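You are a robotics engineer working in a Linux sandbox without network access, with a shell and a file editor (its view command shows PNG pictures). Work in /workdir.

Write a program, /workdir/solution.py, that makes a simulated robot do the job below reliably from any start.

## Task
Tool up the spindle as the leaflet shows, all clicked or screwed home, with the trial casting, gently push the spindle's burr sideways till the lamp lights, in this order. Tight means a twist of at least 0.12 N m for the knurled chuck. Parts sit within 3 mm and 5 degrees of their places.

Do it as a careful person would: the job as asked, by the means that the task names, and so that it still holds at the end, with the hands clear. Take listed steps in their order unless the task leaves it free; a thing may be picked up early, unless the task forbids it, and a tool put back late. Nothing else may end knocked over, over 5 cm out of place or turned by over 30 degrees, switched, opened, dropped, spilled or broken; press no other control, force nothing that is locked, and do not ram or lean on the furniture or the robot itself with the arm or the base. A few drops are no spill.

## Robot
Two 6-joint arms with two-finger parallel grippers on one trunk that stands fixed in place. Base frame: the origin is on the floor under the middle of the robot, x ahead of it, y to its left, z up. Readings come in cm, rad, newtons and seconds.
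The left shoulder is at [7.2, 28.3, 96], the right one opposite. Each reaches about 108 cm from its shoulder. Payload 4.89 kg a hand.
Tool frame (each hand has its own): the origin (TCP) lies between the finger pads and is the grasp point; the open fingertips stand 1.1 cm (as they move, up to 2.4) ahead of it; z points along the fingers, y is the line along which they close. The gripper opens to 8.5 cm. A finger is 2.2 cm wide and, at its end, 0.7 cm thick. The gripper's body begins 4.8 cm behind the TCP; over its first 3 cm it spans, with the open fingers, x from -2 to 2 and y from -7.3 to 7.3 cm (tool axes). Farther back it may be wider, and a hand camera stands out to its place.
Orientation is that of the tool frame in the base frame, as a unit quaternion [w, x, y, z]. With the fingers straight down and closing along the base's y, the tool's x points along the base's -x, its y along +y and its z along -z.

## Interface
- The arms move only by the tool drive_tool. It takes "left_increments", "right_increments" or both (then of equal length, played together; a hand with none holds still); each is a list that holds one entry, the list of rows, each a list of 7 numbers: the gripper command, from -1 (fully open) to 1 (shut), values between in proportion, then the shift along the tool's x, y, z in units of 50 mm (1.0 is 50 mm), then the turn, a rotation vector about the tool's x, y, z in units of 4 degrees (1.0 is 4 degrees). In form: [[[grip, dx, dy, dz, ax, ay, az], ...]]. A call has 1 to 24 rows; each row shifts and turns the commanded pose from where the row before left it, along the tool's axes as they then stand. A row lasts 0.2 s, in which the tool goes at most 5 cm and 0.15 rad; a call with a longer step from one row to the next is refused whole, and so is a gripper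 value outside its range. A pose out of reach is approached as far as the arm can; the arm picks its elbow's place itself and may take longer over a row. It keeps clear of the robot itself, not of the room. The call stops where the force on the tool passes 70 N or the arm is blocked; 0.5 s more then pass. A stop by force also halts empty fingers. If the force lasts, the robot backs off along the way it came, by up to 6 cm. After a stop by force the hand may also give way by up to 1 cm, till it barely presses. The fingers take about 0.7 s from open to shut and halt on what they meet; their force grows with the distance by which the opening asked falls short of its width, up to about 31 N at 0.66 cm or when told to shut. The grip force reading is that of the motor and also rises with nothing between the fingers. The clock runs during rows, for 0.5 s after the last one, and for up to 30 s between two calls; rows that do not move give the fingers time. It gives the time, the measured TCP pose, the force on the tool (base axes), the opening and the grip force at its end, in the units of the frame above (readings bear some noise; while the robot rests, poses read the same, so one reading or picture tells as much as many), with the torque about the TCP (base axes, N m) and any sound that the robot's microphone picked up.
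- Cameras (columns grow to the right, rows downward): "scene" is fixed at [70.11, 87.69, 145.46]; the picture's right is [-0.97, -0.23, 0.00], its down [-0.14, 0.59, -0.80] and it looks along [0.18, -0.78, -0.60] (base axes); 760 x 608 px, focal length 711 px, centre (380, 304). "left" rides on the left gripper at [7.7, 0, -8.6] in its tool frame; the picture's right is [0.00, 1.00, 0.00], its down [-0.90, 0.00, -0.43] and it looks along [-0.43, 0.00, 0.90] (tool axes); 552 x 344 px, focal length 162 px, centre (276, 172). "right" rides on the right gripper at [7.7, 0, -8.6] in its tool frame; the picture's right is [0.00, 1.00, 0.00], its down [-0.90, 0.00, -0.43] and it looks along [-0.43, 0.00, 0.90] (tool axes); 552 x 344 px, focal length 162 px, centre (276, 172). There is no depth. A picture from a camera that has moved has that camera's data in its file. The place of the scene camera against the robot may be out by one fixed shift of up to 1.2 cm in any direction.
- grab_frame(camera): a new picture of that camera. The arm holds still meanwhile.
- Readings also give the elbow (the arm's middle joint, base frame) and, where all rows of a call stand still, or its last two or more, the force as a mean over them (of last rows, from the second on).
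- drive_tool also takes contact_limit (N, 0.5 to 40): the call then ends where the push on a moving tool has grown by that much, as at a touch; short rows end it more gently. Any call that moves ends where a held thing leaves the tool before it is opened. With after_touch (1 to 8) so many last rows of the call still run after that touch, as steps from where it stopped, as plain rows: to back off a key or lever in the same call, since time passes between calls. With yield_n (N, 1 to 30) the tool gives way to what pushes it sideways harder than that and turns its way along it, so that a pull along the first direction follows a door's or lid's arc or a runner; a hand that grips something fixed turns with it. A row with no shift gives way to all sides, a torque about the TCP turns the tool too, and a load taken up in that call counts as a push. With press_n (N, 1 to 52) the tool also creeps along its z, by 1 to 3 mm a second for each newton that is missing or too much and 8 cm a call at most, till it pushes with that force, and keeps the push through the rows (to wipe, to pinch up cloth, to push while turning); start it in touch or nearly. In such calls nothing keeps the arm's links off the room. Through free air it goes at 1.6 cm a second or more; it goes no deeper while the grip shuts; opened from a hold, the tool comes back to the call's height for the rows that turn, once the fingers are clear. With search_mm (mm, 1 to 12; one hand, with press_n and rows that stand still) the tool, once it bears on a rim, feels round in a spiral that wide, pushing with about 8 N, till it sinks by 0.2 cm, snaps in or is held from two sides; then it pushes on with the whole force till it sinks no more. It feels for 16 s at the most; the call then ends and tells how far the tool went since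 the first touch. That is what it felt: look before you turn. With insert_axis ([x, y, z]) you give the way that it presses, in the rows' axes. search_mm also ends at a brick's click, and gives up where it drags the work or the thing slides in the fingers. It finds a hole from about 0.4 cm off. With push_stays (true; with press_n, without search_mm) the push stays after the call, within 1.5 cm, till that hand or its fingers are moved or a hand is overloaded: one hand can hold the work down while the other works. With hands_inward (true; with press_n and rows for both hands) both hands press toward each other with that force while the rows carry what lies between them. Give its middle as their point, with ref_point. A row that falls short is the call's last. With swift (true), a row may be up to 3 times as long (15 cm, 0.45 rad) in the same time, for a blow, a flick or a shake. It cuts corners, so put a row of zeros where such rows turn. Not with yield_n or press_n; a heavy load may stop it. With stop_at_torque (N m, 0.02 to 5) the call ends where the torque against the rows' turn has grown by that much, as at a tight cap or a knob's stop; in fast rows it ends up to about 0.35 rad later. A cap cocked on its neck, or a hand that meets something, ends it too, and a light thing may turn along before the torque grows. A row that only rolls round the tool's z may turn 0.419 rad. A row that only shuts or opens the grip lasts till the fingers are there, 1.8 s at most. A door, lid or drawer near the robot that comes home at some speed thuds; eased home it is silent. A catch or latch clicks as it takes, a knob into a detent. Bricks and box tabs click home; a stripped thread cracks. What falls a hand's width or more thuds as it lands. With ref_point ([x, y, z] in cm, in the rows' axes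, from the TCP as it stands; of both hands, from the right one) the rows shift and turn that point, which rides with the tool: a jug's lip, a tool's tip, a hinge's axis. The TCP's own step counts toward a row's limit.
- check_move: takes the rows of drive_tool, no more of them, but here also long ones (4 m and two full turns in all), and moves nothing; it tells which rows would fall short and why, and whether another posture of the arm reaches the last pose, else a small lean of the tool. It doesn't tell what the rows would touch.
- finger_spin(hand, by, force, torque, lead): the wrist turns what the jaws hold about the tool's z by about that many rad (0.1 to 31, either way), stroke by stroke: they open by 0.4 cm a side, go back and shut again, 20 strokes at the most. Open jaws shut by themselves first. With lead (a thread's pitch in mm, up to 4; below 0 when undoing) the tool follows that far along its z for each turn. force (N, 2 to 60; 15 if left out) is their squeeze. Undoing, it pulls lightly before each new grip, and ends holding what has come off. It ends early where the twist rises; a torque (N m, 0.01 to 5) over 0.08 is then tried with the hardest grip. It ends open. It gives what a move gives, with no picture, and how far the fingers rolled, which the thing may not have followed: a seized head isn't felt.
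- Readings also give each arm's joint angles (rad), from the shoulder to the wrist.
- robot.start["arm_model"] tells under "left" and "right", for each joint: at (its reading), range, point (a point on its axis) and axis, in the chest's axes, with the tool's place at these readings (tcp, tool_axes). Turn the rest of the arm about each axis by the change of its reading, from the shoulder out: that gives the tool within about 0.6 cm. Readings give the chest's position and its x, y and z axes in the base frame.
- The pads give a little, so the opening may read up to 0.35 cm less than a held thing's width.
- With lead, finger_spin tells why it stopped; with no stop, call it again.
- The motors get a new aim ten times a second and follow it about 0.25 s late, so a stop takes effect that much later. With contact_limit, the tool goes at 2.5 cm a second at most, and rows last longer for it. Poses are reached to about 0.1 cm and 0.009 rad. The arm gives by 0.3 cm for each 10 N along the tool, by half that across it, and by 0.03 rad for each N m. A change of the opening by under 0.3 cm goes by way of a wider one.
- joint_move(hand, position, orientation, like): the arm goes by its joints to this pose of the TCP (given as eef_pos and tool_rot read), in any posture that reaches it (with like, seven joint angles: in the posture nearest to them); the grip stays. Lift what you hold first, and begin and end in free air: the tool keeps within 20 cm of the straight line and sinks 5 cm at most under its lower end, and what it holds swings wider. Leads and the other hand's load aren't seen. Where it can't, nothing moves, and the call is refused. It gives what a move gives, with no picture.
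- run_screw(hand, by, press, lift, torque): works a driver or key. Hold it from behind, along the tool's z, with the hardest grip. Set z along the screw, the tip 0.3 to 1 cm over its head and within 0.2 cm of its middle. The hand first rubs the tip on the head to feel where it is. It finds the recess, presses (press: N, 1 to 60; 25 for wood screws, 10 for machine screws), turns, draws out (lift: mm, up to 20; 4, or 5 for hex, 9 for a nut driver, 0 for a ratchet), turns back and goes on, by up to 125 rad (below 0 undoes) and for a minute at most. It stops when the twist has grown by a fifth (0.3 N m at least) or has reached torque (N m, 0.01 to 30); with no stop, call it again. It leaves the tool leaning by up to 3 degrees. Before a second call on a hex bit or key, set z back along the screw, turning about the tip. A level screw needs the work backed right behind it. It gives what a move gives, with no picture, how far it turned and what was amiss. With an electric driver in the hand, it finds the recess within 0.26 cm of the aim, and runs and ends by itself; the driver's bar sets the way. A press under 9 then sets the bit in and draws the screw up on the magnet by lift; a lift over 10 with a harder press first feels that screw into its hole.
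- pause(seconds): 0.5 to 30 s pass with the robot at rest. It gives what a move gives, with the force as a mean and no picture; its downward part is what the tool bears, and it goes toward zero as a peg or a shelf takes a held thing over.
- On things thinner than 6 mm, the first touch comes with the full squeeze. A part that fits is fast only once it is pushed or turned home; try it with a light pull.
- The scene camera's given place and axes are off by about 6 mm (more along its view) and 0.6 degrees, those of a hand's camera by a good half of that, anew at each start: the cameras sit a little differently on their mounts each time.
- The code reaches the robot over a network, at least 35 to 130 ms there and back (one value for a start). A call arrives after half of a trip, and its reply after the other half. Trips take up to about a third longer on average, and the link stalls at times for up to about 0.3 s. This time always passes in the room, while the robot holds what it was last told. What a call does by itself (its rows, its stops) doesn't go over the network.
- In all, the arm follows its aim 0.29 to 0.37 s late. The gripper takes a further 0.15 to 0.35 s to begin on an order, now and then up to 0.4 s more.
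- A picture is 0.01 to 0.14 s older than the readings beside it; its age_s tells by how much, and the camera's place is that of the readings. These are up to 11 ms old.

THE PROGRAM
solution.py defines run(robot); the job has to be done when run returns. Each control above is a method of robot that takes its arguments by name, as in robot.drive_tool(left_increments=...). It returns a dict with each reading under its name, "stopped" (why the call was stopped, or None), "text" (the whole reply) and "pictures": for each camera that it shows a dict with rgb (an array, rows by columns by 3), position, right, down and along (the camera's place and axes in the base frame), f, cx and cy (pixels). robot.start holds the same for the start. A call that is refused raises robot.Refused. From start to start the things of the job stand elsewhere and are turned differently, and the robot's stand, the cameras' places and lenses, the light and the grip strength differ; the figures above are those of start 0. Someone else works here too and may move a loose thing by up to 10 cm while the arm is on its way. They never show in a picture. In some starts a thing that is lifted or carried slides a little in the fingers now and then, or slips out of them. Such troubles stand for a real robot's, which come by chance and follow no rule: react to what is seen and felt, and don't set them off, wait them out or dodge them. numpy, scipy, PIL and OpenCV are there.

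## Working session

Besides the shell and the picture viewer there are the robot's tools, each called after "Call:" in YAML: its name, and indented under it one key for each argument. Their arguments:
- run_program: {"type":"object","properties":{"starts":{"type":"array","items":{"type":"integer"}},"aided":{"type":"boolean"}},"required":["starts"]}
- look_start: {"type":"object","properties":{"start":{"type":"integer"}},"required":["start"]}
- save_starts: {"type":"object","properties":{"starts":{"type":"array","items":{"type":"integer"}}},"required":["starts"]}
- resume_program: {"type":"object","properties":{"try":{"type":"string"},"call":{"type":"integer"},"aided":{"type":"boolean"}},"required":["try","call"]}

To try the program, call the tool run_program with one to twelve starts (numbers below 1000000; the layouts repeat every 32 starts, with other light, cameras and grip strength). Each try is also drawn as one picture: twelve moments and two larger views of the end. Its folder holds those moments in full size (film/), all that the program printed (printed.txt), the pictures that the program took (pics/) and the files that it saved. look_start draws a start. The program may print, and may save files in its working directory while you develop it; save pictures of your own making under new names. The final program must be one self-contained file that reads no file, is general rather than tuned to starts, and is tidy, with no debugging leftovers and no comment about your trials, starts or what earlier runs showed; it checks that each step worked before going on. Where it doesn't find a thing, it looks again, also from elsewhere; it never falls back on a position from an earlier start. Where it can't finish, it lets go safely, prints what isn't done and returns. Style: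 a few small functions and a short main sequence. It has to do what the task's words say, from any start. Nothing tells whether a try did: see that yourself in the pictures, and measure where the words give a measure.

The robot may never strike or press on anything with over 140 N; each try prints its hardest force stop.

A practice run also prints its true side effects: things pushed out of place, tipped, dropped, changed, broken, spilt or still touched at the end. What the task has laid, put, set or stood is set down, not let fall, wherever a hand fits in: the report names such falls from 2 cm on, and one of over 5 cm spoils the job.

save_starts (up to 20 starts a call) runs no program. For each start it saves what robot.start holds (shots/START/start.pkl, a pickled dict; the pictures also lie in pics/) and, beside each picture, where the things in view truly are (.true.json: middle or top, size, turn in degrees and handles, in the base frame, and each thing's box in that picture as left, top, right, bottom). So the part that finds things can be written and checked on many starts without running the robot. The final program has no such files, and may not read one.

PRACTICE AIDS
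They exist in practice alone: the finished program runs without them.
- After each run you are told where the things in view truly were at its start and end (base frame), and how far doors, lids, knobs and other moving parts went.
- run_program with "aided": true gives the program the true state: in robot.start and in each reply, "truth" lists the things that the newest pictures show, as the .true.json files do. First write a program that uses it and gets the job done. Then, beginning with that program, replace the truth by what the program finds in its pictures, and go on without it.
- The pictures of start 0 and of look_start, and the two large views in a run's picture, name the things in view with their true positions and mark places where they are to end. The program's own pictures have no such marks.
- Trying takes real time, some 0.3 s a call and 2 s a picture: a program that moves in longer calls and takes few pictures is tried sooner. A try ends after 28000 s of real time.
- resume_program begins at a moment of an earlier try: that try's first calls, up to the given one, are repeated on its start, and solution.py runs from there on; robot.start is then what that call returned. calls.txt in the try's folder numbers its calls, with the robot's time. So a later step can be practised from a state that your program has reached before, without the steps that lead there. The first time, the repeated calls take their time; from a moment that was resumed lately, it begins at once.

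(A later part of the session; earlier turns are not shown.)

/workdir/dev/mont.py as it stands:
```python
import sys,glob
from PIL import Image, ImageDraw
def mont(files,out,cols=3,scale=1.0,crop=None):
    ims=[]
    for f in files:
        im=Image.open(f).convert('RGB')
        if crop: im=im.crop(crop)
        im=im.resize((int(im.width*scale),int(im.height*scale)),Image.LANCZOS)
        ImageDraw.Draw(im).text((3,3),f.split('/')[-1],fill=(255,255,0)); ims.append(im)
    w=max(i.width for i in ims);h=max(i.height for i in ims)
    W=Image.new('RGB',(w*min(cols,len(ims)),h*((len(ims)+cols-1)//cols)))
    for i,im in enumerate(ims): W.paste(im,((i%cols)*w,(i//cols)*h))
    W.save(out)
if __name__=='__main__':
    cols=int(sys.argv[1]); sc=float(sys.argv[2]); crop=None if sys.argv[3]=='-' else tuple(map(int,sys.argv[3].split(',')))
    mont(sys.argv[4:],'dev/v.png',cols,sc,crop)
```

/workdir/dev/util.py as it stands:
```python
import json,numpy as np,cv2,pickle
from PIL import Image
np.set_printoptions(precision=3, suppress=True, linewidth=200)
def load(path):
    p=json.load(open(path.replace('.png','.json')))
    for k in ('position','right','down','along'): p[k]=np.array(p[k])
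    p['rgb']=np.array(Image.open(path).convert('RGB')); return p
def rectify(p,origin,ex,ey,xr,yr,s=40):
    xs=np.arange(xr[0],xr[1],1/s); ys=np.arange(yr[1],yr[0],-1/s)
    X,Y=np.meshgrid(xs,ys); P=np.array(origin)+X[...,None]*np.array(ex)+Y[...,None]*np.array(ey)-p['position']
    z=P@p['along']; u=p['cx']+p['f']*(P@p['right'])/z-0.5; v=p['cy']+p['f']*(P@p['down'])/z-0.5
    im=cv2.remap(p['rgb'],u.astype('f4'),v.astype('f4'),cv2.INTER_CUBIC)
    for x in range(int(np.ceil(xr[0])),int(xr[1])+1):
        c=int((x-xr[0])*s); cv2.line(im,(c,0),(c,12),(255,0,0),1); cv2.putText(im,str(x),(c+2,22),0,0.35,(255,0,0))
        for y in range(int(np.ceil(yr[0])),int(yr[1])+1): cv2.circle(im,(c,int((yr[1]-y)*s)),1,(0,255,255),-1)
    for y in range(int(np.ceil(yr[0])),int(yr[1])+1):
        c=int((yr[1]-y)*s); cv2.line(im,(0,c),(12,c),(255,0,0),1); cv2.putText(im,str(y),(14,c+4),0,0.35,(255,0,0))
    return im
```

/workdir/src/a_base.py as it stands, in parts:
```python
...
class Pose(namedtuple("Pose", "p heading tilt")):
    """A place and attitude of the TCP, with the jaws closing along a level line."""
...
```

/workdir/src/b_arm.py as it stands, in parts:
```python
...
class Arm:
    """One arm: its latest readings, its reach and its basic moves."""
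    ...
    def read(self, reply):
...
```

View /workdir/dev/v.png

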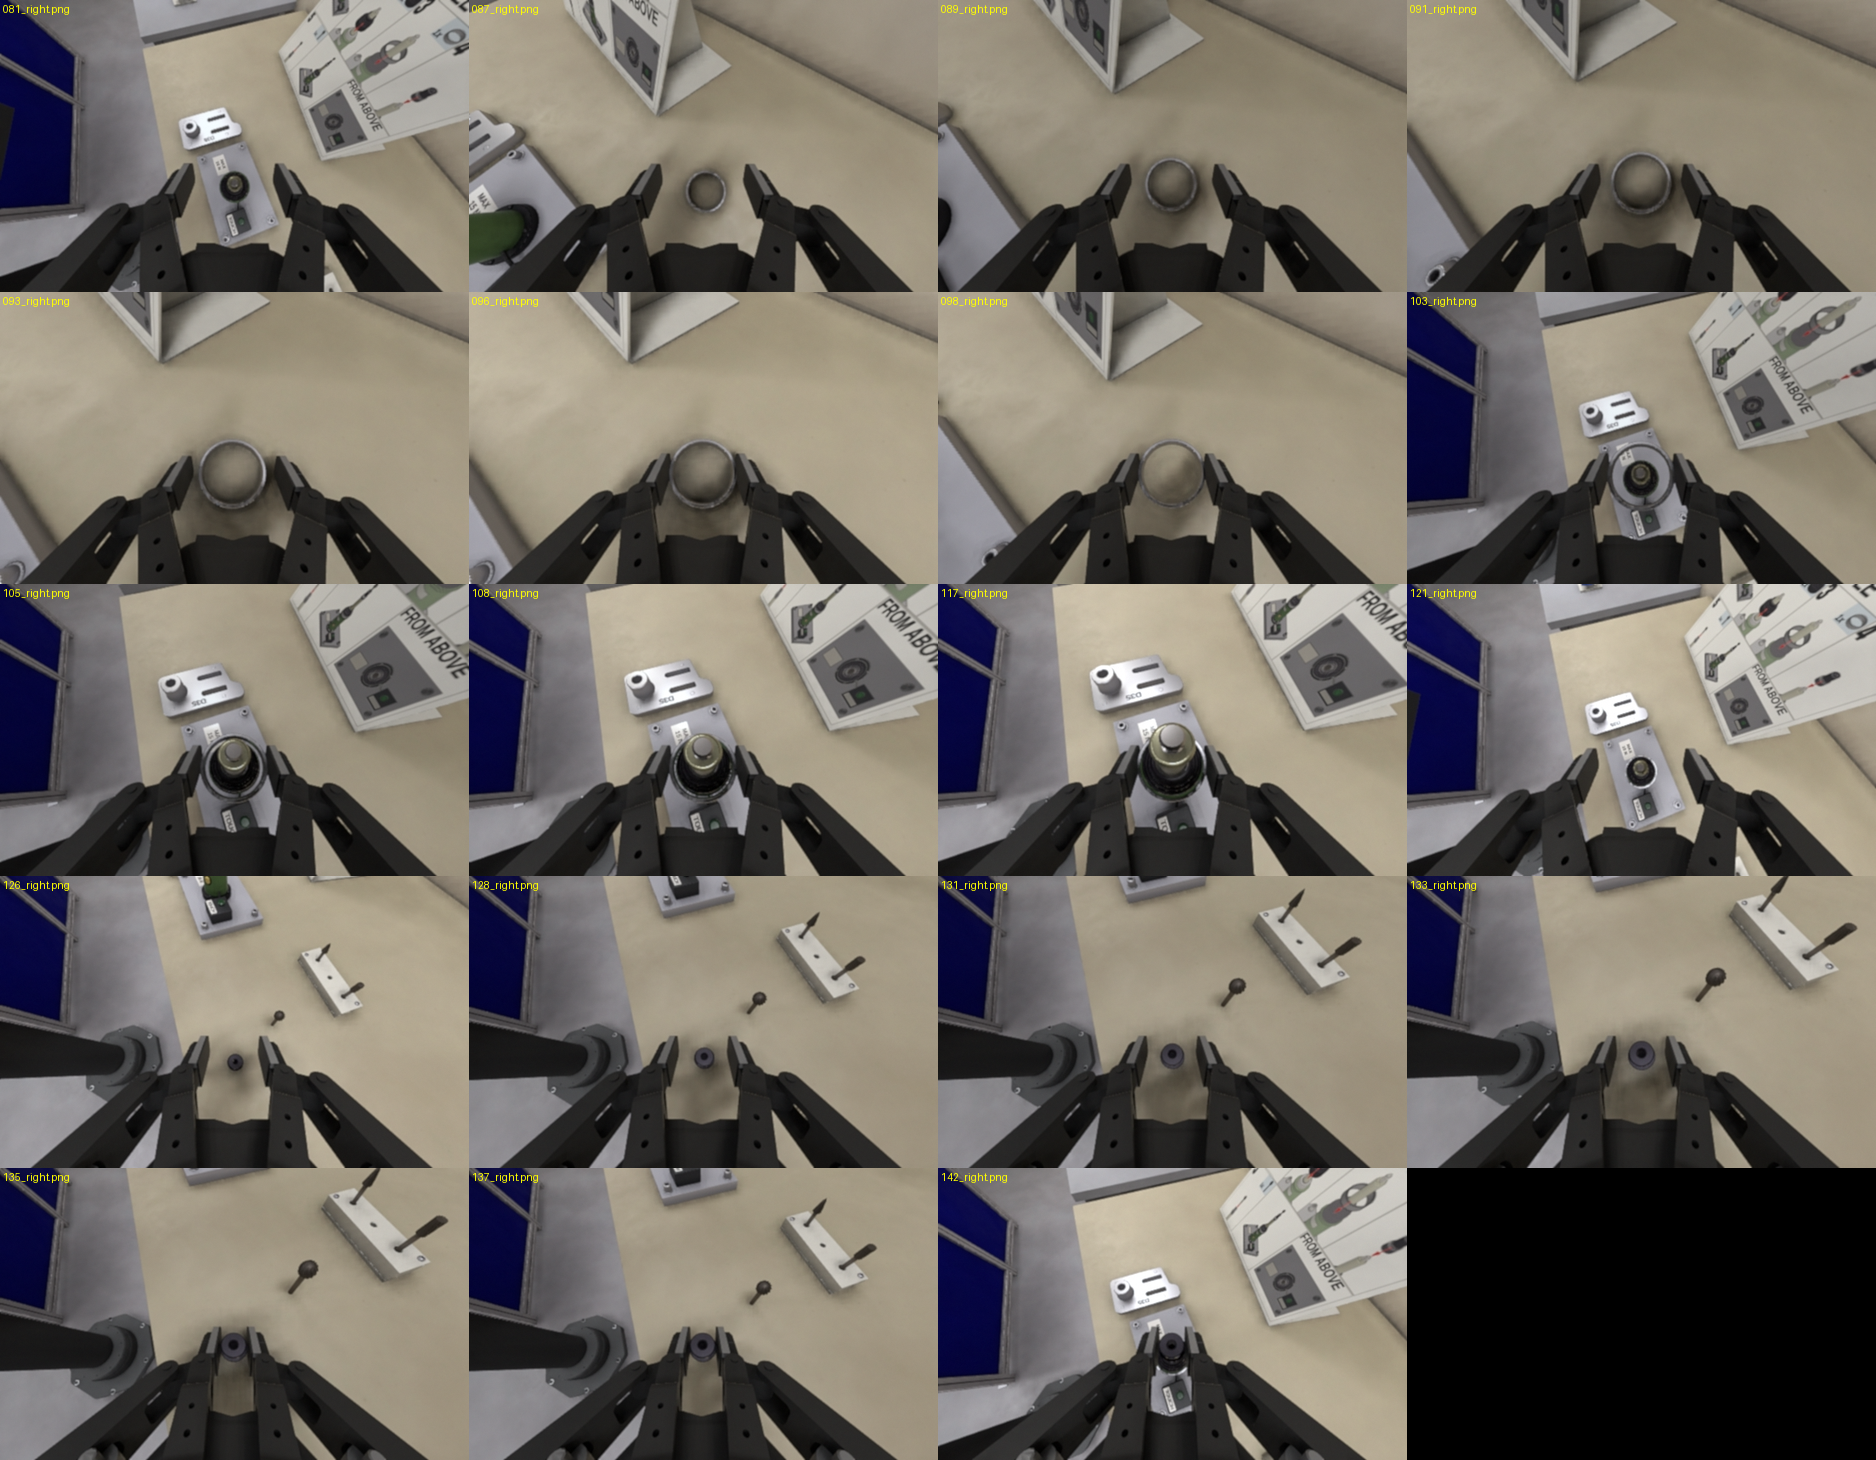

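```bash
cd /workdir; python3 - <<'E'
import pickle,numpy as np
np.set_printoptions(precision=1,suppress=True,linewidth=200)
for i in range(0,32,3):
    s=pickle.load(open(f'shots/{i}/start.pkl','rb'))
    print(i,s['left_eef_pos'],s['right_eef_pos'],s['chest position'],s['pictures']['left']['f'],s['pictures']['right']['f'],s['left_tool_rot'])
print(s.keys())
E
cat runs/016_start1/calls.txt | tail -5; cat runs/013_start1/printed.txt | tail -40 | cut -c1-260
```

```text
0 [62.75, 33.44, 113.47] [52.1, -20.6, 109.85] [0.0, -0.0, 96.01] 162.1 162.1 [0.0, 0.0, 1.0, 0.0]
3 [47.14, 5.3, 111.3] [53.32, -43.4, 113.19] [-0.02, 0.01, 96.0] 162.1 162.1 [0.0, 0.0, 1.0, 0.0]
6 [68.04, 30.1, 106.95] [54.45, -24.14, 106.72] [0.0, -0.01, 96.01] 162.1 162.1 [0.0, 0.0, 1.0, 0.0]
9 [66.84, 37.43, 108.44] [52.1, -20.63, 112.17] [0.01, -0.01, 96.0] 162.1 162.1 [0.0, 0.0, 1.0, 0.0]
12 [53.02, 18.21, 106.36] [54.75, -26.13, 104.05] [-0.01, -0.01, 95.99] 162.1 162.1 [0.0, 0.0, 1.0, 0.0]
15 [52.33, 20.04, 113.16] [57.51, -37.07, 107.7] [0.01, 0.0, 95.98] 162.1 162.1 [0.0, 0.0, 1.0, 0.0]
18 [53.51, 16.66, 110.05] [52.12, -20.66, 108.76] [-0.01, 0.0, 96.0] 162.1 162.1 [0.0, 0.0, 1.0, 0.0]
21 [66.74, 36.14, 107.39] [54.16, -14.48, 105.26] [0.02, 0.0, 96.0] 162.1 162.1 [0.0, 0.0, 1.0, 0.0]
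24 [54.68, 12.35, 112.49] [53.53, -33.96, 105.08] [0.01, 0.02, 96.01] 162.1 162.1 [0.0, 0.0, 1.0, 0.0]
27 [51.91, 21.19, 111.95] [53.49, -16.78, 106.5] [0.01, -0.01, 96.01] 162.1 162.1 [0.0, 0.0, 1.0, 0.0]
30 [67.51, 20.03, 103.59] [61.77, -40.05, 109.35] [-0.01, -0.02, 95.99] 162.1 162.1 [0.0, 0.0, 1.0, 0.0]
dict_keys(['stopped', 'text', 't', 'left_eef_pos', 'left_tool_rot', 'left_ft_force', 'left_ft_torque', 'left_grip_width', 'left_grasp_force', 'left_joint angles', 'left_elbow', 'right_eef_pos', 'right_tool_rot', 'right_ft_force', 'right_ft_torque', 'right_grip_width', 'right_grasp_force', 'right_joint angles', 'right_elbow', 'chest position', 'chest axes', 'pictures', 'arm_model'])
192 345.6 s drive_tool
193 346.6 s joint_move
194 349.4 s drive_tool
195 349.5 s grab_frame
196 351.0 s drive_tool
side t 334.2 p [74.63  3.08 91.9 ] F [-0.1  1.   0.1] T [ 0.   -0.01 -0.04] w 8.55 gf 0.0 | 
   truth {'name': 'trial casting', 'centre': [74.0, 26.6, 76.3], 'size': [17.0, 10.0, 4.6], 'yaw': 179.0, 'tilt': 0, 'foot_top_z': [74.0, 78.6], 'handles': [[69.0, 26.7, 77.4]]}
tare t 356.1 p [68.96 26.71 77.83] F [ 0.  -0.1  0.1] T [-0.01 -0.01  0.  ] w 8.53 gf 0.1 | stops so far: 1
shut t 358.6 p [68.95 26.7  77.86] F [-1.3 -0.3  3.9] T [ 0.47  0.08 -0.11] w 4.1 gf 34.9 | stops so far: 1
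lift t 361.7 p [69.03 26.69 80.69] F [ 0.   0.8 -6.4] T [0.02 0.23 0.  ] w 4.1 gf 34.4 | stops so far: 1
   truth {'name': 'trial casting', 'centre': [74.1, 26.6, 78.8], 'size': [17.0, 10.0, 4.6], 'yaw': 179.0, 'tilt': 4, 'foot_top_z': [75.9, 81.7], 'handles': [[69.1, 26.7, 80.2]]}
ready t 367.7 p [ 74.99  14.81 100.46] F [ 0.8  0.  -6.4] T [ 0.01 -0.03 -0.01] w 3.79 gf 34.5 | stops so far: 1
   truth {'name': 'trial casting', 'centre': [76.4, 15.0, 93.0], 'size': [17.0, 10.0, 4.6], 'yaw': -173.0, 'tilt': 71, 'foot_top_z': [84.0, 101.9], 'handles': [[75.8, 14.8, 98.0]]}
push t 370.4 p [ 74.99  14.7  100.47] F [ 0.6  2.2 -6.9] T [ 0.14 -0.08  0.02] w 3.79 gf 35.5 | stops so far: 1
[('test spindle nose', -0.0)]
push t 373.1 p [ 75.02  14.61 100.45] F [ 0.2  2.2 -6.9] T [ 0.16 -0.03  0.03] w 3.79 gf 34.6 | stops so far: 1
[('test spindle nose', -0.0)]
push t 375.8 p [ 74.99  14.5  100.49] F [ 0.6  1.7 -6.1] T [ 0.21 -0.03  0.05] w 3.79 gf 35.0 | stops so far: 1
[('test spindle nose', -0.0)]
push t 378.4 p [ 75.    14.36 100.48] F [ 1.1  0.9 -5.9] T [ 0.   -0.08  0.03] w 3.79 gf 35.0 | stops so far: 1
[('test spindle nose', -0.0)]
push t 381.1 p [ 75.02  14.24 100.46] F [-0.2  0.3 -6.5] T [ 0.08 -0.07  0.01] w 3.79 gf 34.4 | stops so far: 1
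[('test spindle nose', -0.0)]
push t 383.7 p [ 75.05  14.13 100.48] F [-0.5  0.9 -6.5] T [ 0.06 -0.11  0.02] w 3.79 gf 35.2 | stops so far: 1
[('test spindle nose', -0.0)]
push t 386.5 p [ 75.06  13.99 100.49] F [ 0.1  1.3 -6.1] T [ 0.08 -0.12  0.03] w 3.79 gf 34.6 | stops so far: 1
[('test spindle nose', -0.0)]
push t 389.1 p [ 75.07  13.92 100.5 ] F [ 0.   1.7 -6.3] T [ 0.18 -0.05  0.06] w 3.79 gf 34.8 | stops so far: 1
[('test spindle nose', 0.0)]
push t 391.8 p [ 75.08  13.86 100.52] F [ 0.   2.1 -6.4] T [ 0.21 -0.09  0.04] w 3.79 gf 34.7 | stops so far: 1
[('test spindle nose', 0.0)]
push t 394.4 p [ 75.08  13.85 100.51] F [-0.4  2.5 -5.8] T [ 0.23 -0.1   0.01] w 3.79 gf 34.8 | stops so far: 1
[('test spindle nose', 0.0)]
push t 397.1 p [ 75.08  13.85 100.51] F [ 0.2  2.9 -6.2] T [ 0.27 -0.04  0.05] w 3.79 gf 35.0 | stops so far: 1
[('test spindle nose', 0.0)]
push t 399.7 p [ 75.08  13.85 100.51] F [ 0.2  2.7 -6.2] T [ 0.22 -0.05  0.  ] w 3.79 gf 34.8 | stops so far: 1
[('test spindle nose', 0.0)]
back t 401.6 p [ 74.95  16.86 100.47] F [-0.7 -0.5 -7.1] T [0.01 0.03 0.  ] w 3.79 gf 35.2 | stops so far: 1
```

```bash
cd /workdir; mkdir -p old; cp src/* old/; cat >> src/b_arm.py <<'E'

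    def call(self, control, **arguments):
        self.read(getattr(self.robot, control)(**arguments))

    def drive(self, rows, **how):
        for first in range(0, len(rows), 24):
            self.call("drive_tool", **{self.side + "_increments": [rows[first:first + 24]]}, **how)
            if self.stopped:
                break

    def follow(self, poses, **how):
        rows, p, axes = [], self.p, self.axes
        for pose in poses:
            turn = Rotation.from_matrix(axes.T @ pose.axes).as_rotvec(degrees=True)
            rows.append(np.r_[self.grip, axes.T @ (pose.p - p) / 5, turn / 4].tolist())
            p, axes = pose.p, pose.axes
        self.drive(rows, **how)

    def hold_still(self, rows=1, **how):
        self.drive([[self.grip] + [0.0] * 6] * rows, **how)

    def jaws(self, opening):
        self.grip = float(np.clip(1 - opening / 4.25, -1, 1))
        self.hold_still()

    def settle(self, pose):
        """A short and exact move through free air."""
        x, y, z, w = Rotation.from_matrix(pose.axes).as_quat().tolist()
        self.call("joint_move", hand=self.side, position=pose.p.tolist(), orientation=[w, x, y, z])

    def look(self):
        return self.robot.grab_frame(camera=self.side)["pictures"][self.side]


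def line(start, goal, step=4.0, long_way=False):
    """Poses from start to goal, each one row from the last."""
    turn = (goal.heading - start.heading + 180) % 360 - 180
    if long_way:
        turn -= np.copysign(360, turn)
    lean = goal.tilt - start.tilt
    count = int(max(np.linalg.norm(goal.p - start.p) / step, np.hypot(turn, lean) / 7.5)) + 1
    return [Pose(start.p + s * (goal.p - start.p), start.heading + s * turn, start.tilt + s * lean)
            for s in np.arange(1, count + 1) / count]
E
cat > dev/s1.py <<'E'

def run(robot):
    R, L = Arm(robot, "right"), Arm(robot, "left")
    def go(a, x, y, z, h, t):
        a.follow(line(a.pose, Pose(np.array([x, y, z], float), h, t)))
        print(a.side, a.p, a.stopped)
    for a in (R, L):
        a.grip = 1.0
    go(L, 50, 48, 112, 180, 0)
    for y in (-40, -20, 0):
        go(R, 76, y, 107, 180, -12); R.look()
    go(R, 50, -48, 112, 180, 0)
    for y in (38, 18, -2):
        go(L, 76, y, 107, 180, -12); L.look()
E
cat src/a_base.py src/b_arm.py dev/s1.py > solution.py
```

```text
(no output)
```

Call:
run_program:
  starts: [0,1,2,3]

```text
start 0: the program ran to its end; ended at 18 s after 14 calls; force stops 0; side effects: none; picture: runs/018_start0/film.png
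truly, at the start (base frame, cm): rubber boot middle [72.2, -27.5, 75.6], turned -175.0 degrees; clamp ring middle [72.8, -14.9, 74.5], turned 118.0 degrees; knurled chuck middle [97.0, 13.2, 75.6], turned -36.0 degrees; round burr middle [90.0, 15.4, 76.4], turned 91.0 degrees; trial casting middle [85.8, 27.5, 76.3], turned 173.0 degrees; test spindle middle [80.0, 8.0, 79.4], turned -90.0 degrees; test spindle nose middle [80.0, 8.0, 88.5], turned to 0.0 degrees (shut -4.0, open 4.0); test spindle gimbal middle [80.0, 8.0, 84.6], turned to 0.0 degrees (shut -4.0, open 4.0)
truly, at the end (base frame, cm): rubber boot middle [72.2, -27.5, 75.6], turned -175.0 degrees; clamp ring middle [72.8, -14.9, 74.5], turned 118.0 degrees; knurled chuck middle [97.0, 13.2, 75.6], turned -36.0 degrees; round burr middle [90.0, 15.4, 76.4], turned 91.0 degrees; trial casting middle [85.8, 27.5, 76.3], turned 173.0 degrees; test spindle middle [80.0, 8.0, 79.4], turned -90.0 degrees; test spindle nose middle [80.0, 8.0, 88.5], turned to 0.0 degrees (shut -4.0, open 4.0); test spindle gimbal middle [80.0, 8.0, 84.6], turned to 0.0 degrees (shut -4.0, open 4.0); tapered burr middle [91.5, -17.0, 76.9], turned -90.0 degrees; barrel burr middle [91.5, -25.0, 76.8], turned -90.0 degrees
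truly, parts that move: test spindle nose turns from -4 (shut) to 4 (open) degrees: 0 at the start, 0 to 0 on the way, 0 at the end; test spindle gimbal turns from -4 (shut) to 4 (open) degrees: 0 at the start, 0 to 0 on the way, 0 at the end
left [ 50.17  47.95 111.94] None
right [ 76.05 -40.01 106.61] None
right [ 76.18 -19.95 107.15] None
right [ 76.05   0.37 107.14] None
right [ 49.78 -48.49 111.96] None
left [ 75.49  38.1  106.99] None
left [ 76.14  17.72 106.7 ] None
left [ 76.08  -1.85 107.19] None

start 1: the program ran to its end; ended at 18 s after 14 calls; force stops 0; side effects: none; picture: runs/018_start1/film.png
truly, at the start (base frame, cm): rubber boot middle [75.3, -12.7, 75.6], turned 40.0 degrees; clamp ring middle [95.4, -8.4, 74.5], turned -51.0 degrees; knurled chuck middle [66.3, -28.7, 75.6], turned -77.0 degrees; round burr middle [74.2, -25.1, 76.4], turned -161.0 degrees; trial casting middle [74.0, 26.6, 76.3], turned 179.0 degrees; test spindle middle [75.0, 8.0, 79.4], turned -90.0 degrees; test spindle nose middle [75.0, 8.0, 88.5], turned to 0.0 degrees (shut -4.0, open 4.0); barrel burr middle [86.5, -25.0, 76.8], turned -90.0 degrees; test spindle gimbal middle [75.0, 8.0, 84.6], turned to 0.0 degrees (shut -4.0, open 4.0); tapered burr middle [86.5, -17.0, 76.9], turned -90.0 degrees
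truly, at the end (base frame, cm): rubber boot middle [75.3, -12.7, 75.6], turned 40.0 degrees; clamp ring middle [95.4, -8.4, 74.5], turned -51.0 degrees; knurled chuck middle [66.3, -28.7, 75.6], turned -77.0 degrees; round burr middle [74.2, -25.1, 76.4], turned -161.0 degrees; trial casting middle [74.0, 26.6, 76.3], turned 179.0 degrees; test spindle middle [75.0, 8.0, 79.4], turned -90.0 degrees; test spindle nose middle [75.0, 8.0, 88.5], turned to 0.0 degrees (shut -4.0, open 4.0); test spindle gimbal middle [75.0, 8.0, 84.6], turned to 0.0 degrees (shut -4.0, open 4.0); tapered burr middle [86.5, -17.0, 76.9], turned -90.0 degrees; barrel burr middle [86.5, -25.0, 76.8], turned -90.0 degrees
truly, parts that move: test spindle nose turns from -4 (shut) to 4 (open) degrees: 0 at the start, 0 to 0 on the way, 0 at the end; test spindle gimbal turns from -4 (shut) to 4 (open) degrees: 0 at the start, 0 to 0 on the way, 0 at the end
left [ 49.91  47.87 112.06] None
right [ 76.15 -40.   106.83] None
right [ 75.54 -20.21 107.29] None
right [ 76.03   0.32 106.76] None
right [ 49.91 -48.38 112.09] None
left [ 76.12  38.14 106.88] None
left [ 76.17  18.   106.79] None
left [ 75.61  -1.91 106.94] None

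start 2: the program ran to its end; ended at 18 s after 14 calls; force stops 0; side effects: none; picture: runs/018_start2/film.png
truly, at the start (base frame, cm): rubber boot middle [99.9, -12.0, 75.6], turned 36.0 degrees; clamp ring middle [72.5, -34.9, 74.5], turned -151.0 degrees; knurled chuck middle [98.0, -21.9, 75.6], turned 8.0 degrees; round burr middle [92.9, -33.2, 75.6], turned -81.0 degrees; trial casting middle [90.0, 38.1, 76.3], turned -176.0 degrees; test spindle middle [80.0, 3.0, 79.4], turned -90.0 degrees; test spindle nose middle [80.0, 3.0, 88.5], turned to 0.0 degrees (shut -4.0, open 4.0)
truly, at the end (base frame, cm): rubber boot middle [99.9, -12.0, 75.6], turned 36.0 degrees; clamp ring middle [72.5, -34.9, 74.5], turned -151.0 degrees; knurled chuck middle [98.0, -21.9, 75.6], turned 8.0 degrees; trial casting middle [90.0, 38.1, 76.3], turned -176.0 degrees; test spindle middle [80.0, 3.0, 79.4], turned -90.0 degrees; test spindle nose middle [80.0, 3.0, 88.5], turned to 0.0 degrees (shut -4.0, open 4.0); barrel burr middle [91.5, -30.0, 76.8], turned -90.0 degrees
truly, parts that move: test spindle nose turns from -4 (shut) to 4 (open) degrees: 0 at the start, 0 to 0 on the way, 0 at the end
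left [ 50.2   47.99 111.95] None
right [ 76.11 -39.95 106.99] None
right [ 75.92 -19.86 107.11] None
right [ 76.11  -0.13 106.98] None
right [ 49.94 -48.04 111.88] None
left [ 75.83  37.86 106.82] None
left [ 75.67  18.05 107.2 ] None
left [ 76.35  -1.96 106.74] None

start 3: the program ran to its end; ended at 20 s after 14 calls; force stops 0; side effects: none; picture: runs/018_start3/film.png
truly, at the start (base frame, cm): rubber boot middle [73.7, -36.8, 75.6], turned 129.0 degrees; clamp ring middle [87.0, -45.6, 74.5], turned -104.0 degrees; knurled chuck middle [107.0, -32.9, 75.6], turned 116.0 degrees; round burr middle [84.6, -16.3, 76.4], turned -100.0 degrees; trial casting middle [86.5, 23.7, 76.3], turned 26.0 degrees; test spindle middle [80.0, -2.0, 79.4], turned -90.0 degrees; test spindle nose middle [80.0, -2.0, 88.5], turned to 0.0 degrees (shut -4.0, open 4.0); test spindle gimbal middle [80.0, -2.0, 84.6], turned to 0.0 degrees (shut -4.0, open 4.0)
truly, at the end (base frame, cm): rubber boot middle [73.7, -36.8, 75.6], turned 129.0 degrees; clamp ring middle [87.0, -45.6, 74.5], turned -104.0 degrees; knurled chuck middle [107.0, -32.9, 75.6], turned 116.0 degrees; round burr middle [84.6, -16.3, 76.4], turned -100.0 degrees; trial casting middle [86.5, 23.7, 76.3], turned 26.0 degrees; test spindle middle [80.0, -2.0, 79.4], turned -90.0 degrees; test spindle nose middle [80.0, -2.0, 88.5], turned to 0.0 degrees (shut -4.0, open 4.0); tapered burr middle [91.5, -27.0, 76.9], turned -90.0 degrees
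truly, parts that move: test spindle nose turns from -4 (shut) to 4 (open) degrees: 0 at the start, 0 to 0 on the way, 0 at the end; test spindle gimbal turns from -4 (shut) to 4 (open) degrees: 0 at the start, 0 to 0 on the way, 0 at the end
left [ 50.08  47.99 112.06] None
right [ 75.83 -40.05 106.92] None
right [ 76.23 -19.86 107.22] None
right [ 75.75   0.14 106.93] None
right [ 50.33 -48.26 112.22] None
left [ 75.85  37.88 106.69] None
left [ 75.91  18.34 106.99] None
left [ 75.95  -2.19 106.95] None
```

```bash
cd /workdir; ls runs/018_start0/pics | tr '\n' ' '; python3 dev/mont.py 3 1 - runs/018_start0/pics/*.png runs/018_start2/pics/*.png
```

```text
000_left.json 000_left.png 000_right.json 000_right.png 000_scene.json 000_scene.png 003_right.json 003_right.png 006_right.json 006_right.png 008_right.json 008_right.png 012_left.json 012_left.png 014_left.json 014_left.png 017_left.json 017_left.png 
```

View /workdir/dev/v.png

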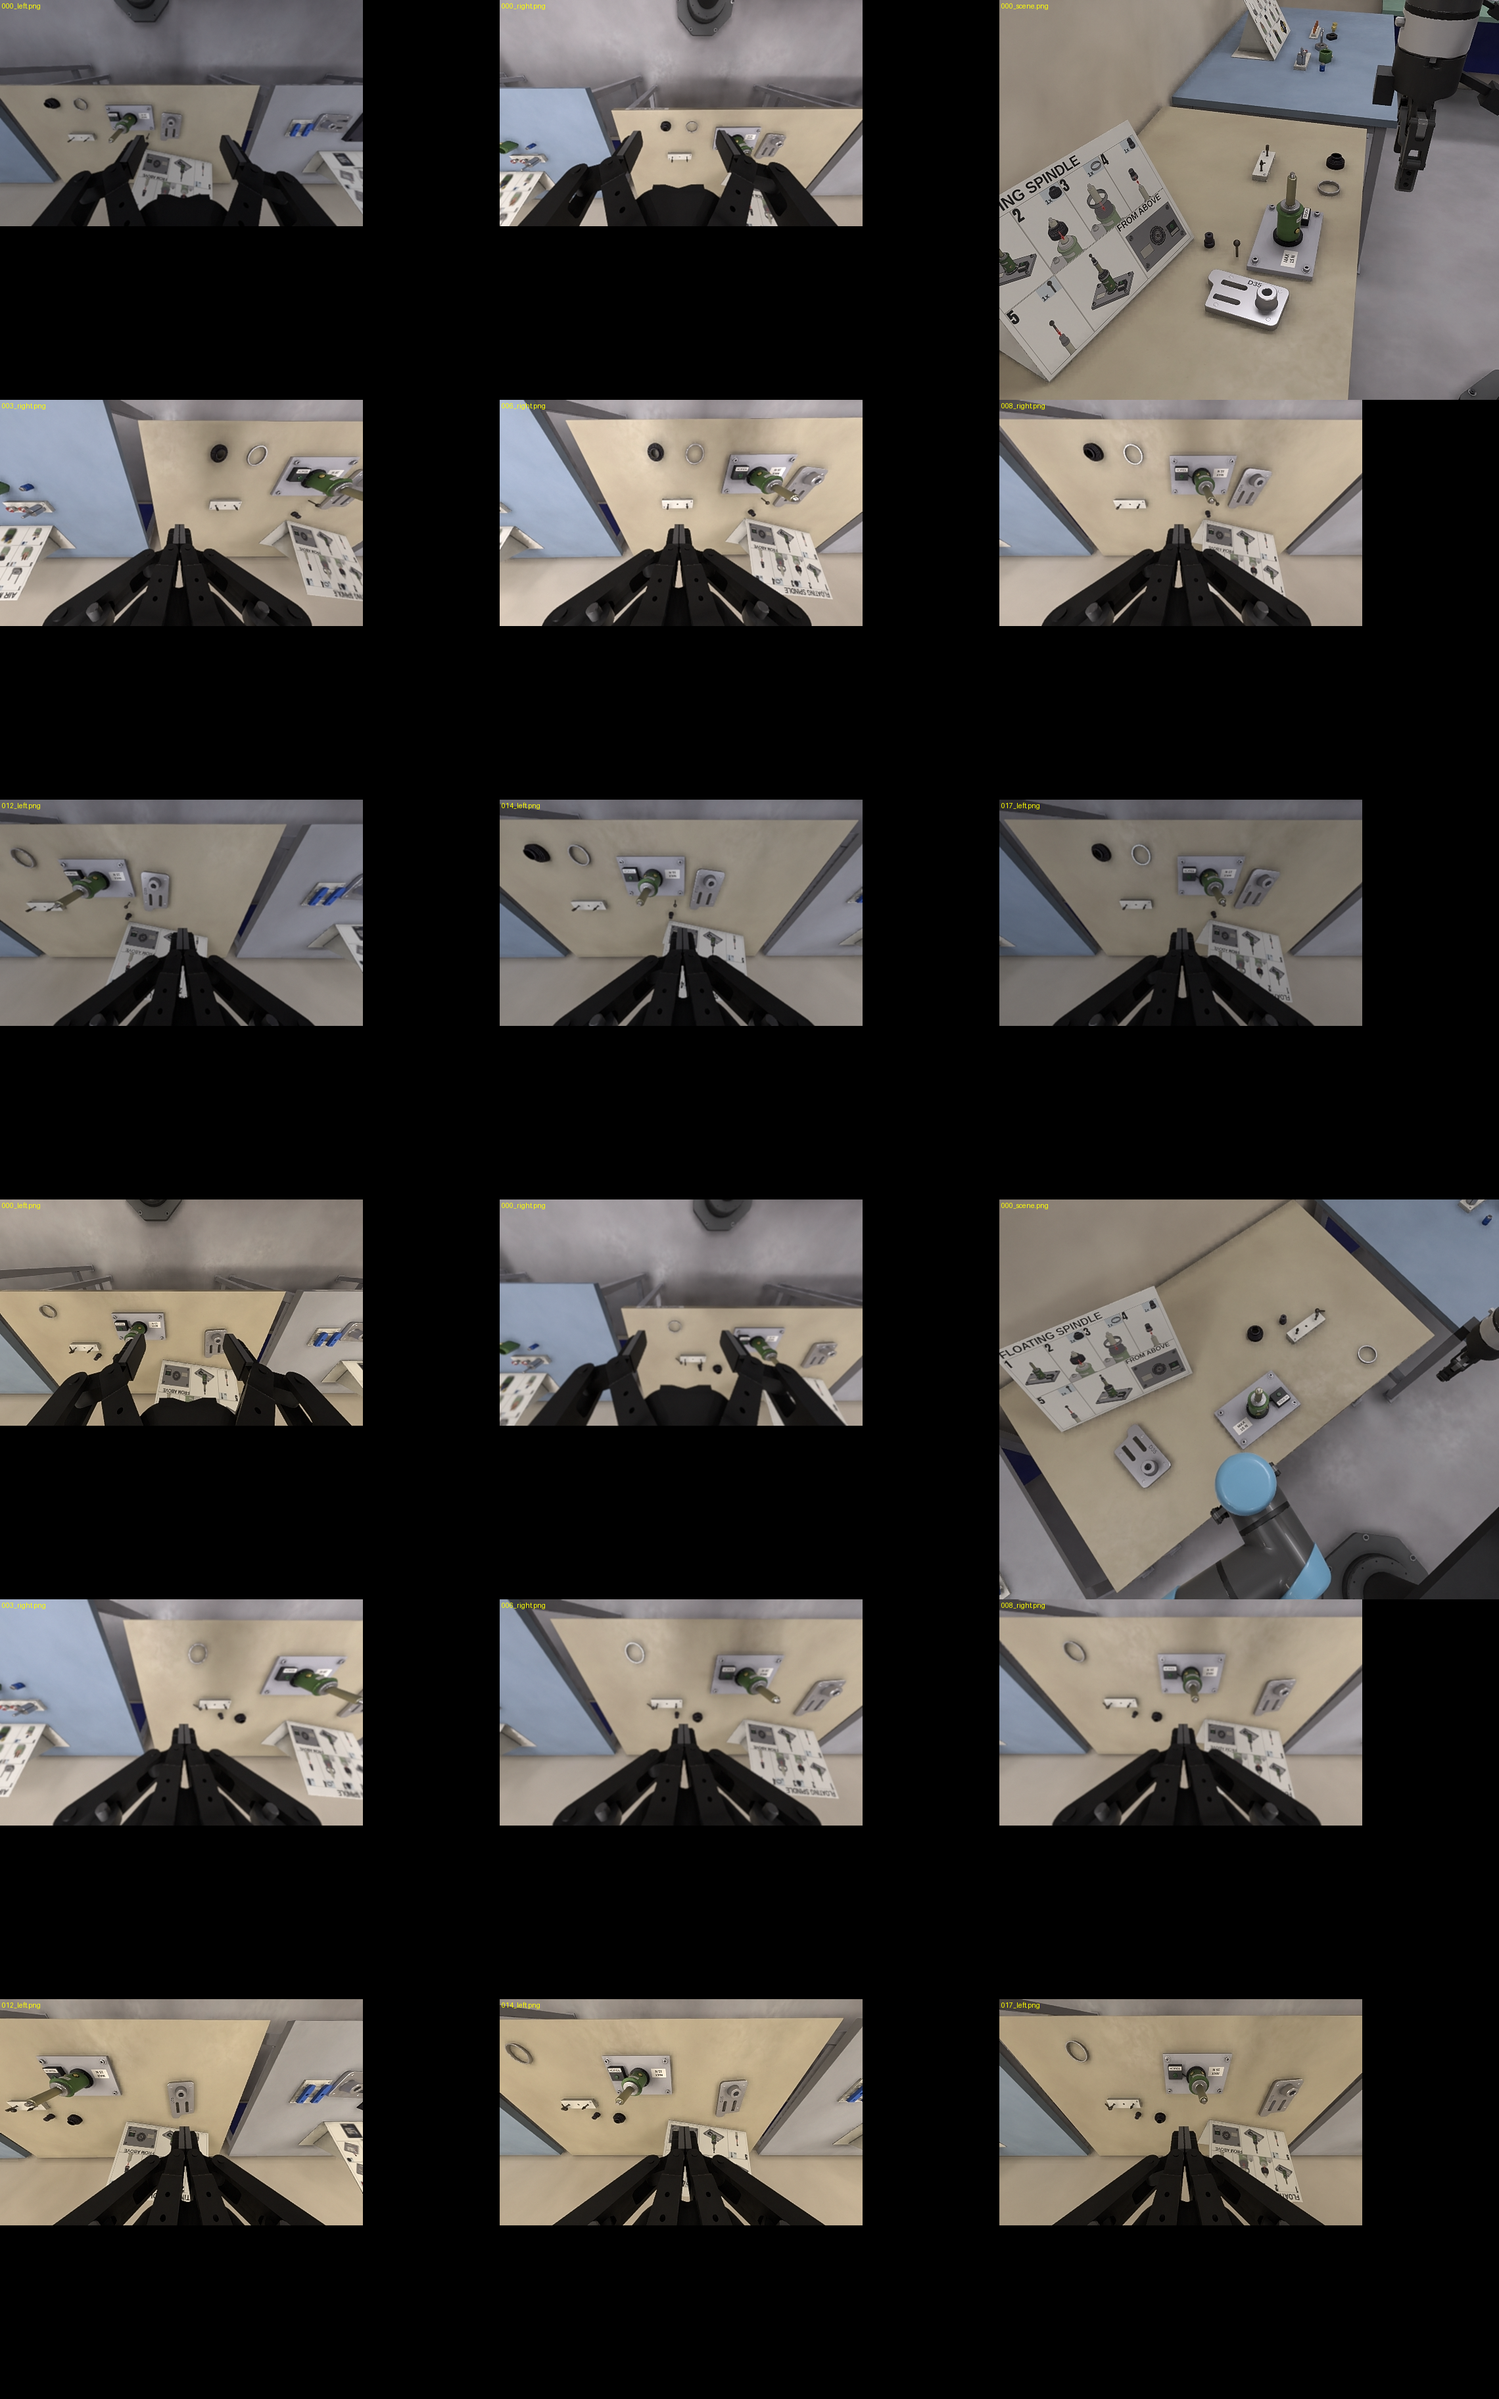

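```bash
cd /workdir; python3 - <<'E'
from PIL import Image, ImageDraw
import glob
fs=['runs/018_start0/pics/003_right.png','runs/018_start0/pics/006_right.png']
W=Image.new('RGB',(1800,900))
for i,f in enumerate(fs):
    x0=380 if i==0 else 340
    im=Image.open(f).convert('RGB').crop((x0,150,x0+180,330)).resize((900,900),Image.BICUBIC)
    d=ImageDraw.Draw(im)
    for k in range(0,180,20):
        d.line([(k*5,0),(k*5,8)],fill='red'); d.text((k*5+2,10),str(x0+k),fill='red')
        d.line([(0,k*5),(8,k*5)],fill='red'); d.text((10,k*5),str(150+k),fill='red')
    W.paste(im,(i*900,0))
W.save('dev/v.png')
E
grep -o '"name": "[^"]*"' -h shots/*/pics/*.true.json | sort | uniq -c; grep -h -A0 -o '{"name": "[a-z ]*leaflet[^}]*}' shots/*/pics/*.true.json | head -20
```

```text
     48 "name": "barrel burr"
     96 "name": "clamp ring"
     96 "name": "knurled chuck"
     12 "name": "leaflet"
     96 "name": "round burr"
     96 "name": "rubber boot"
     39 "name": "tapered burr"
     69 "name": "test spindle gimbal"
     96 "name": "test spindle nose"
     96 "name": "test spindle"
     96 "name": "trial casting"
{"name": "leaflet", "centre": [94.6, 32.5, 87.3], "size": [42.0, 19.3, 26.5], "yaw": -79.0, "tilt": 0, "foot_top_z": [74.0, 100.5], "box": [244, 188, 411, 320]}
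--
{"name": "leaflet", "centre": [94.6, 32.5, 87.3], "size": [42.0, 19.3, 26.5], "yaw": -79.0, "tilt": 0, "foot_top_z": [74.0, 100.5], "box": [375, 197, 552, 328]}
--
{"name": "leaflet", "centre": [94.6, 32.5, 87.3], "size": [42.0, 19.3, 26.5], "yaw": -79.0, "tilt": 0, "foot_top_z": [74.0, 100.5], "box": [243, 168, 462, 355]}
--
{"name": "leaflet", "centre": [99.3, 37.6, 87.3], "size": [42.0, 19.3, 26.5], "yaw": -84.0, "tilt": 0, "foot_top_z": [74.0, 100.5], "box": [197, 197, 352, 313]}
--
{"name": "leaflet", "centre": [99.3, 37.6, 87.3], "size": [42.0, 19.3, 26.5], "yaw": -84.0, "tilt": 0, "foot_top_z": [74.0, 100.5], "box": [377, 226, 552, 344]}
--
{"name": "leaflet", "centre": [99.3, 37.6, 87.3], "size": [42.0, 19.3, 26.5], "yaw": -84.0, "tilt": 0, "foot_top_z": [74.0, 100.5], "box": [30, 0, 409, 217]}
--
{"name": "leaflet", "centre": [104.2, 20.6, 87.3], "size": [42.0, 19.3, 26.5], "yaw": -89.0, "tilt": 0, "foot_top_z": [74.0, 100.5], "box": [197, 220, 361, 305]}
--
{"name": "leaflet", "centre": [104.2, 20.6, 87.3], "size": [42.0, 19.3, 26.5], "yaw": -89.0, "tilt": 0, "foot_top_z": [74.0, 100.5], "box": [378, 221, 552, 343]}
--
{"name": "leaflet", "centre": [104.2, 20.6, 87.3], "size": [42.0, 19.3, 26.5], "yaw": -89.0, "tilt": 0, "foot_top_z": [74.0, 100.5], "box": [0, 43, 376, 461]}
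--
{"name": "leaflet", "centre": [103.4, 36.1, 87.3], "size": [42.0, 19.3, 26.5], "yaw": -91.0, "tilt": 0, "foot_top_z": [74.0, 100.5], "box": [212, 210, 400, 344]}
--
```

View /workdir/dev/v.png

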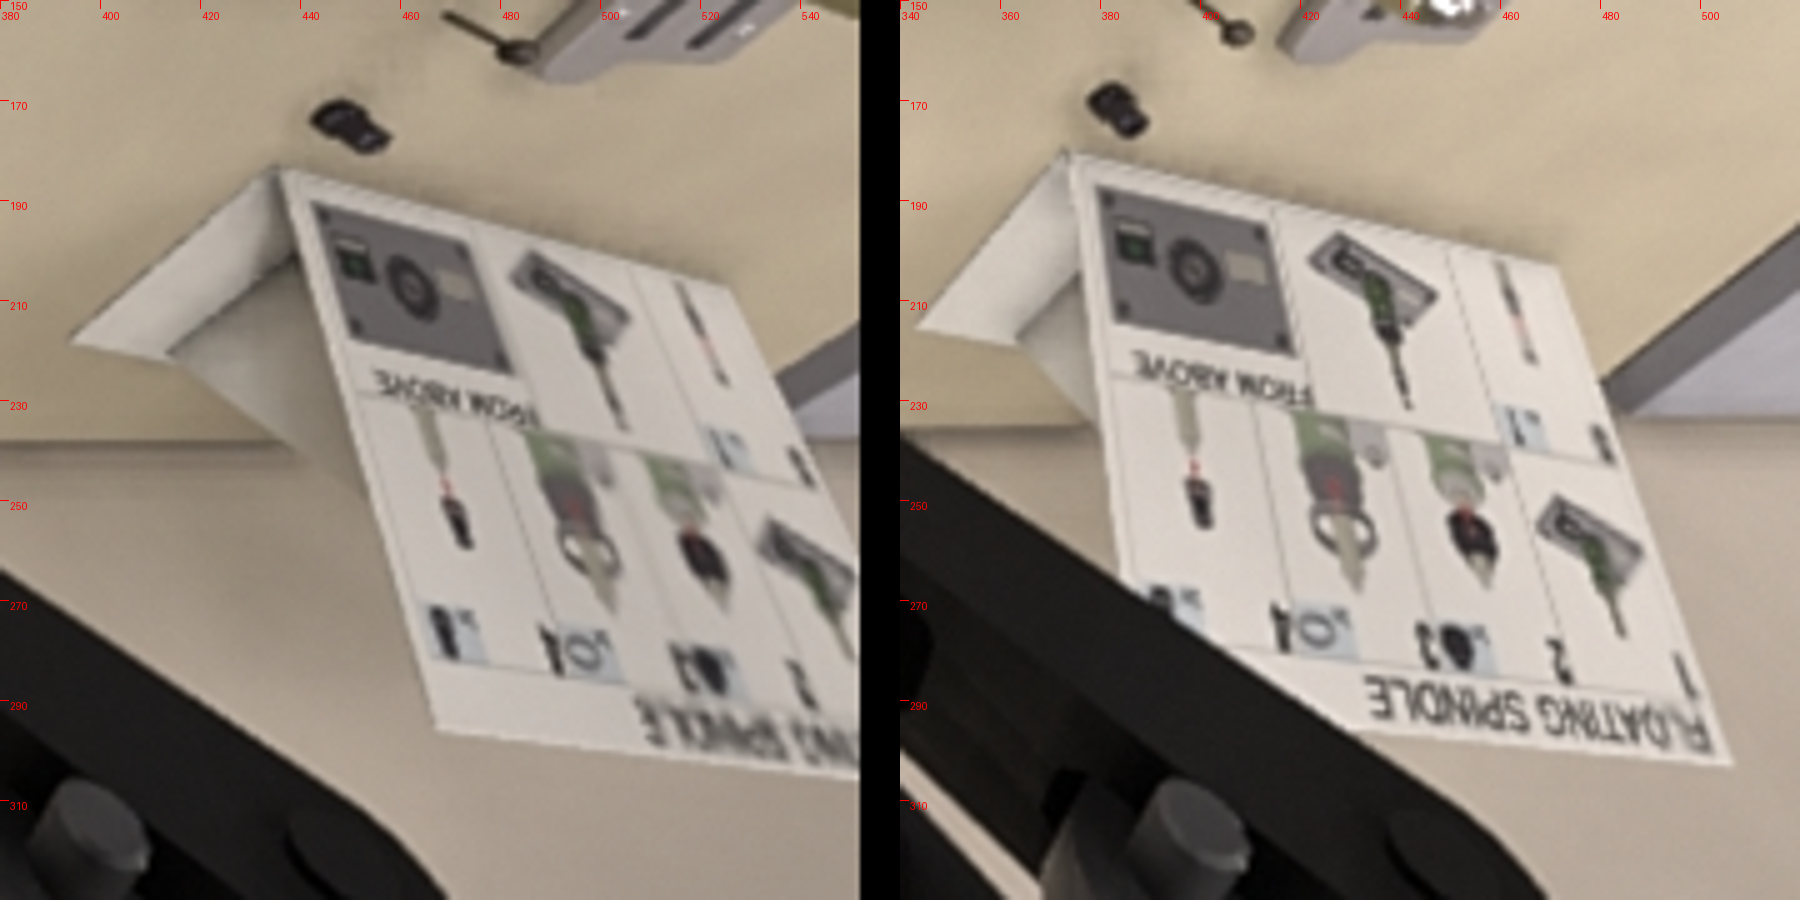

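```bash
cd /workdir; python3 - <<'E'
import sys; sys.path.insert(0,'dev')
from util import *
a=load('runs/018_start0/pics/003_right.png'); b=load('runs/018_start0/pics/006_right.png')
def hit(p,u,v,z):
    d=p['along']+p['right']*(u-p['cx'])/p['f']+p['down']*(v-p['cy'])/p['f']; return p['position']+d*(z-p['position'][2])/d[2]
for n,p,u,v,z in [('front R',a,435.5,183,74),('front R',b,373.5,180,74),('front L',a,525.5,207,74),('front L',b,471.5,203.5,74),('back R',a,394,218.5,74),('back R',b,343,215.5,74),('top R',a,467.5,296,100.5),('top L',b,506.5,303,100.5)]:
    print(n,hit(p,u,v,z))
import glob,json
for f in sorted(glob.glob('shots/*/pics/000_scene.true.json')+glob.glob('shots/*/pics/000_left.true.json')):
    for t in json.load(open(f))['things']:
        if t['name']=='leaflet': print(f,t['centre'],t['yaw'])
# colour features
def feat(p):
    rgb=cv2.GaussianBlur(p['rgb'].astype('f4'),(0,0),0.7)+4
    ref=np.median(rgb[40:140,60:500].reshape(-1,3),0)
    l=np.log(rgb/ref); return l.mean(2), l[...,2]-l[...,0], l[...,1]-(l[...,0]+l[...,2])/2, ref
rows=[]
for f in ['runs/018_start0/pics/008_right.png','runs/018_start0/pics/014_left.png','runs/018_start2/pics/008_right.png','runs/018_start3/pics/017_left.png']:
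    L,B,G,ref=feat(load(f)); print(ref)
    rows.append(np.hstack([np.clip(128+L*128,0,255),np.clip(128+B*300,0,255),np.clip(128+G*300,0,255)]))
cv2.imwrite('dev/v.png',np.vstack(rows).astype('u1'))
E
```

```text
front R [101.095  11.245  74.   ]
front R [101.307  11.668  74.   ]
front L [112.485  50.837  74.   ]
front L [113.135  52.095  74.   ]
back R [119.47    6.049  74.   ]
back R [119.534   6.245  74.   ]
top R [113.66    5.699 100.5  ]
top L [124.845  45.057 100.5  ]
shots/16/pics/000_left.true.json [94.6, 32.5, 87.3] -79.0
shots/16/pics/000_scene.true.json [94.6, 32.5, 87.3] -79.0
shots/29/pics/000_left.true.json [99.3, 37.6, 87.3] -84.0
shots/29/pics/000_scene.true.json [99.3, 37.6, 87.3] -84.0
shots/30/pics/000_left.true.json [104.2, 20.6, 87.3] -89.0
shots/30/pics/000_scene.true.json [104.2, 20.6, 87.3] -89.0
shots/6/pics/000_left.true.json [103.4, 36.1, 87.3] -91.0
shots/6/pics/000_scene.true.json [103.4, 36.1, 87.3] -91.0
[192.427 177.164 157.826]
[145.591 138.232 127.059]
[178.008 164.541 146.925]
[188.127 177.365 152.626]
```

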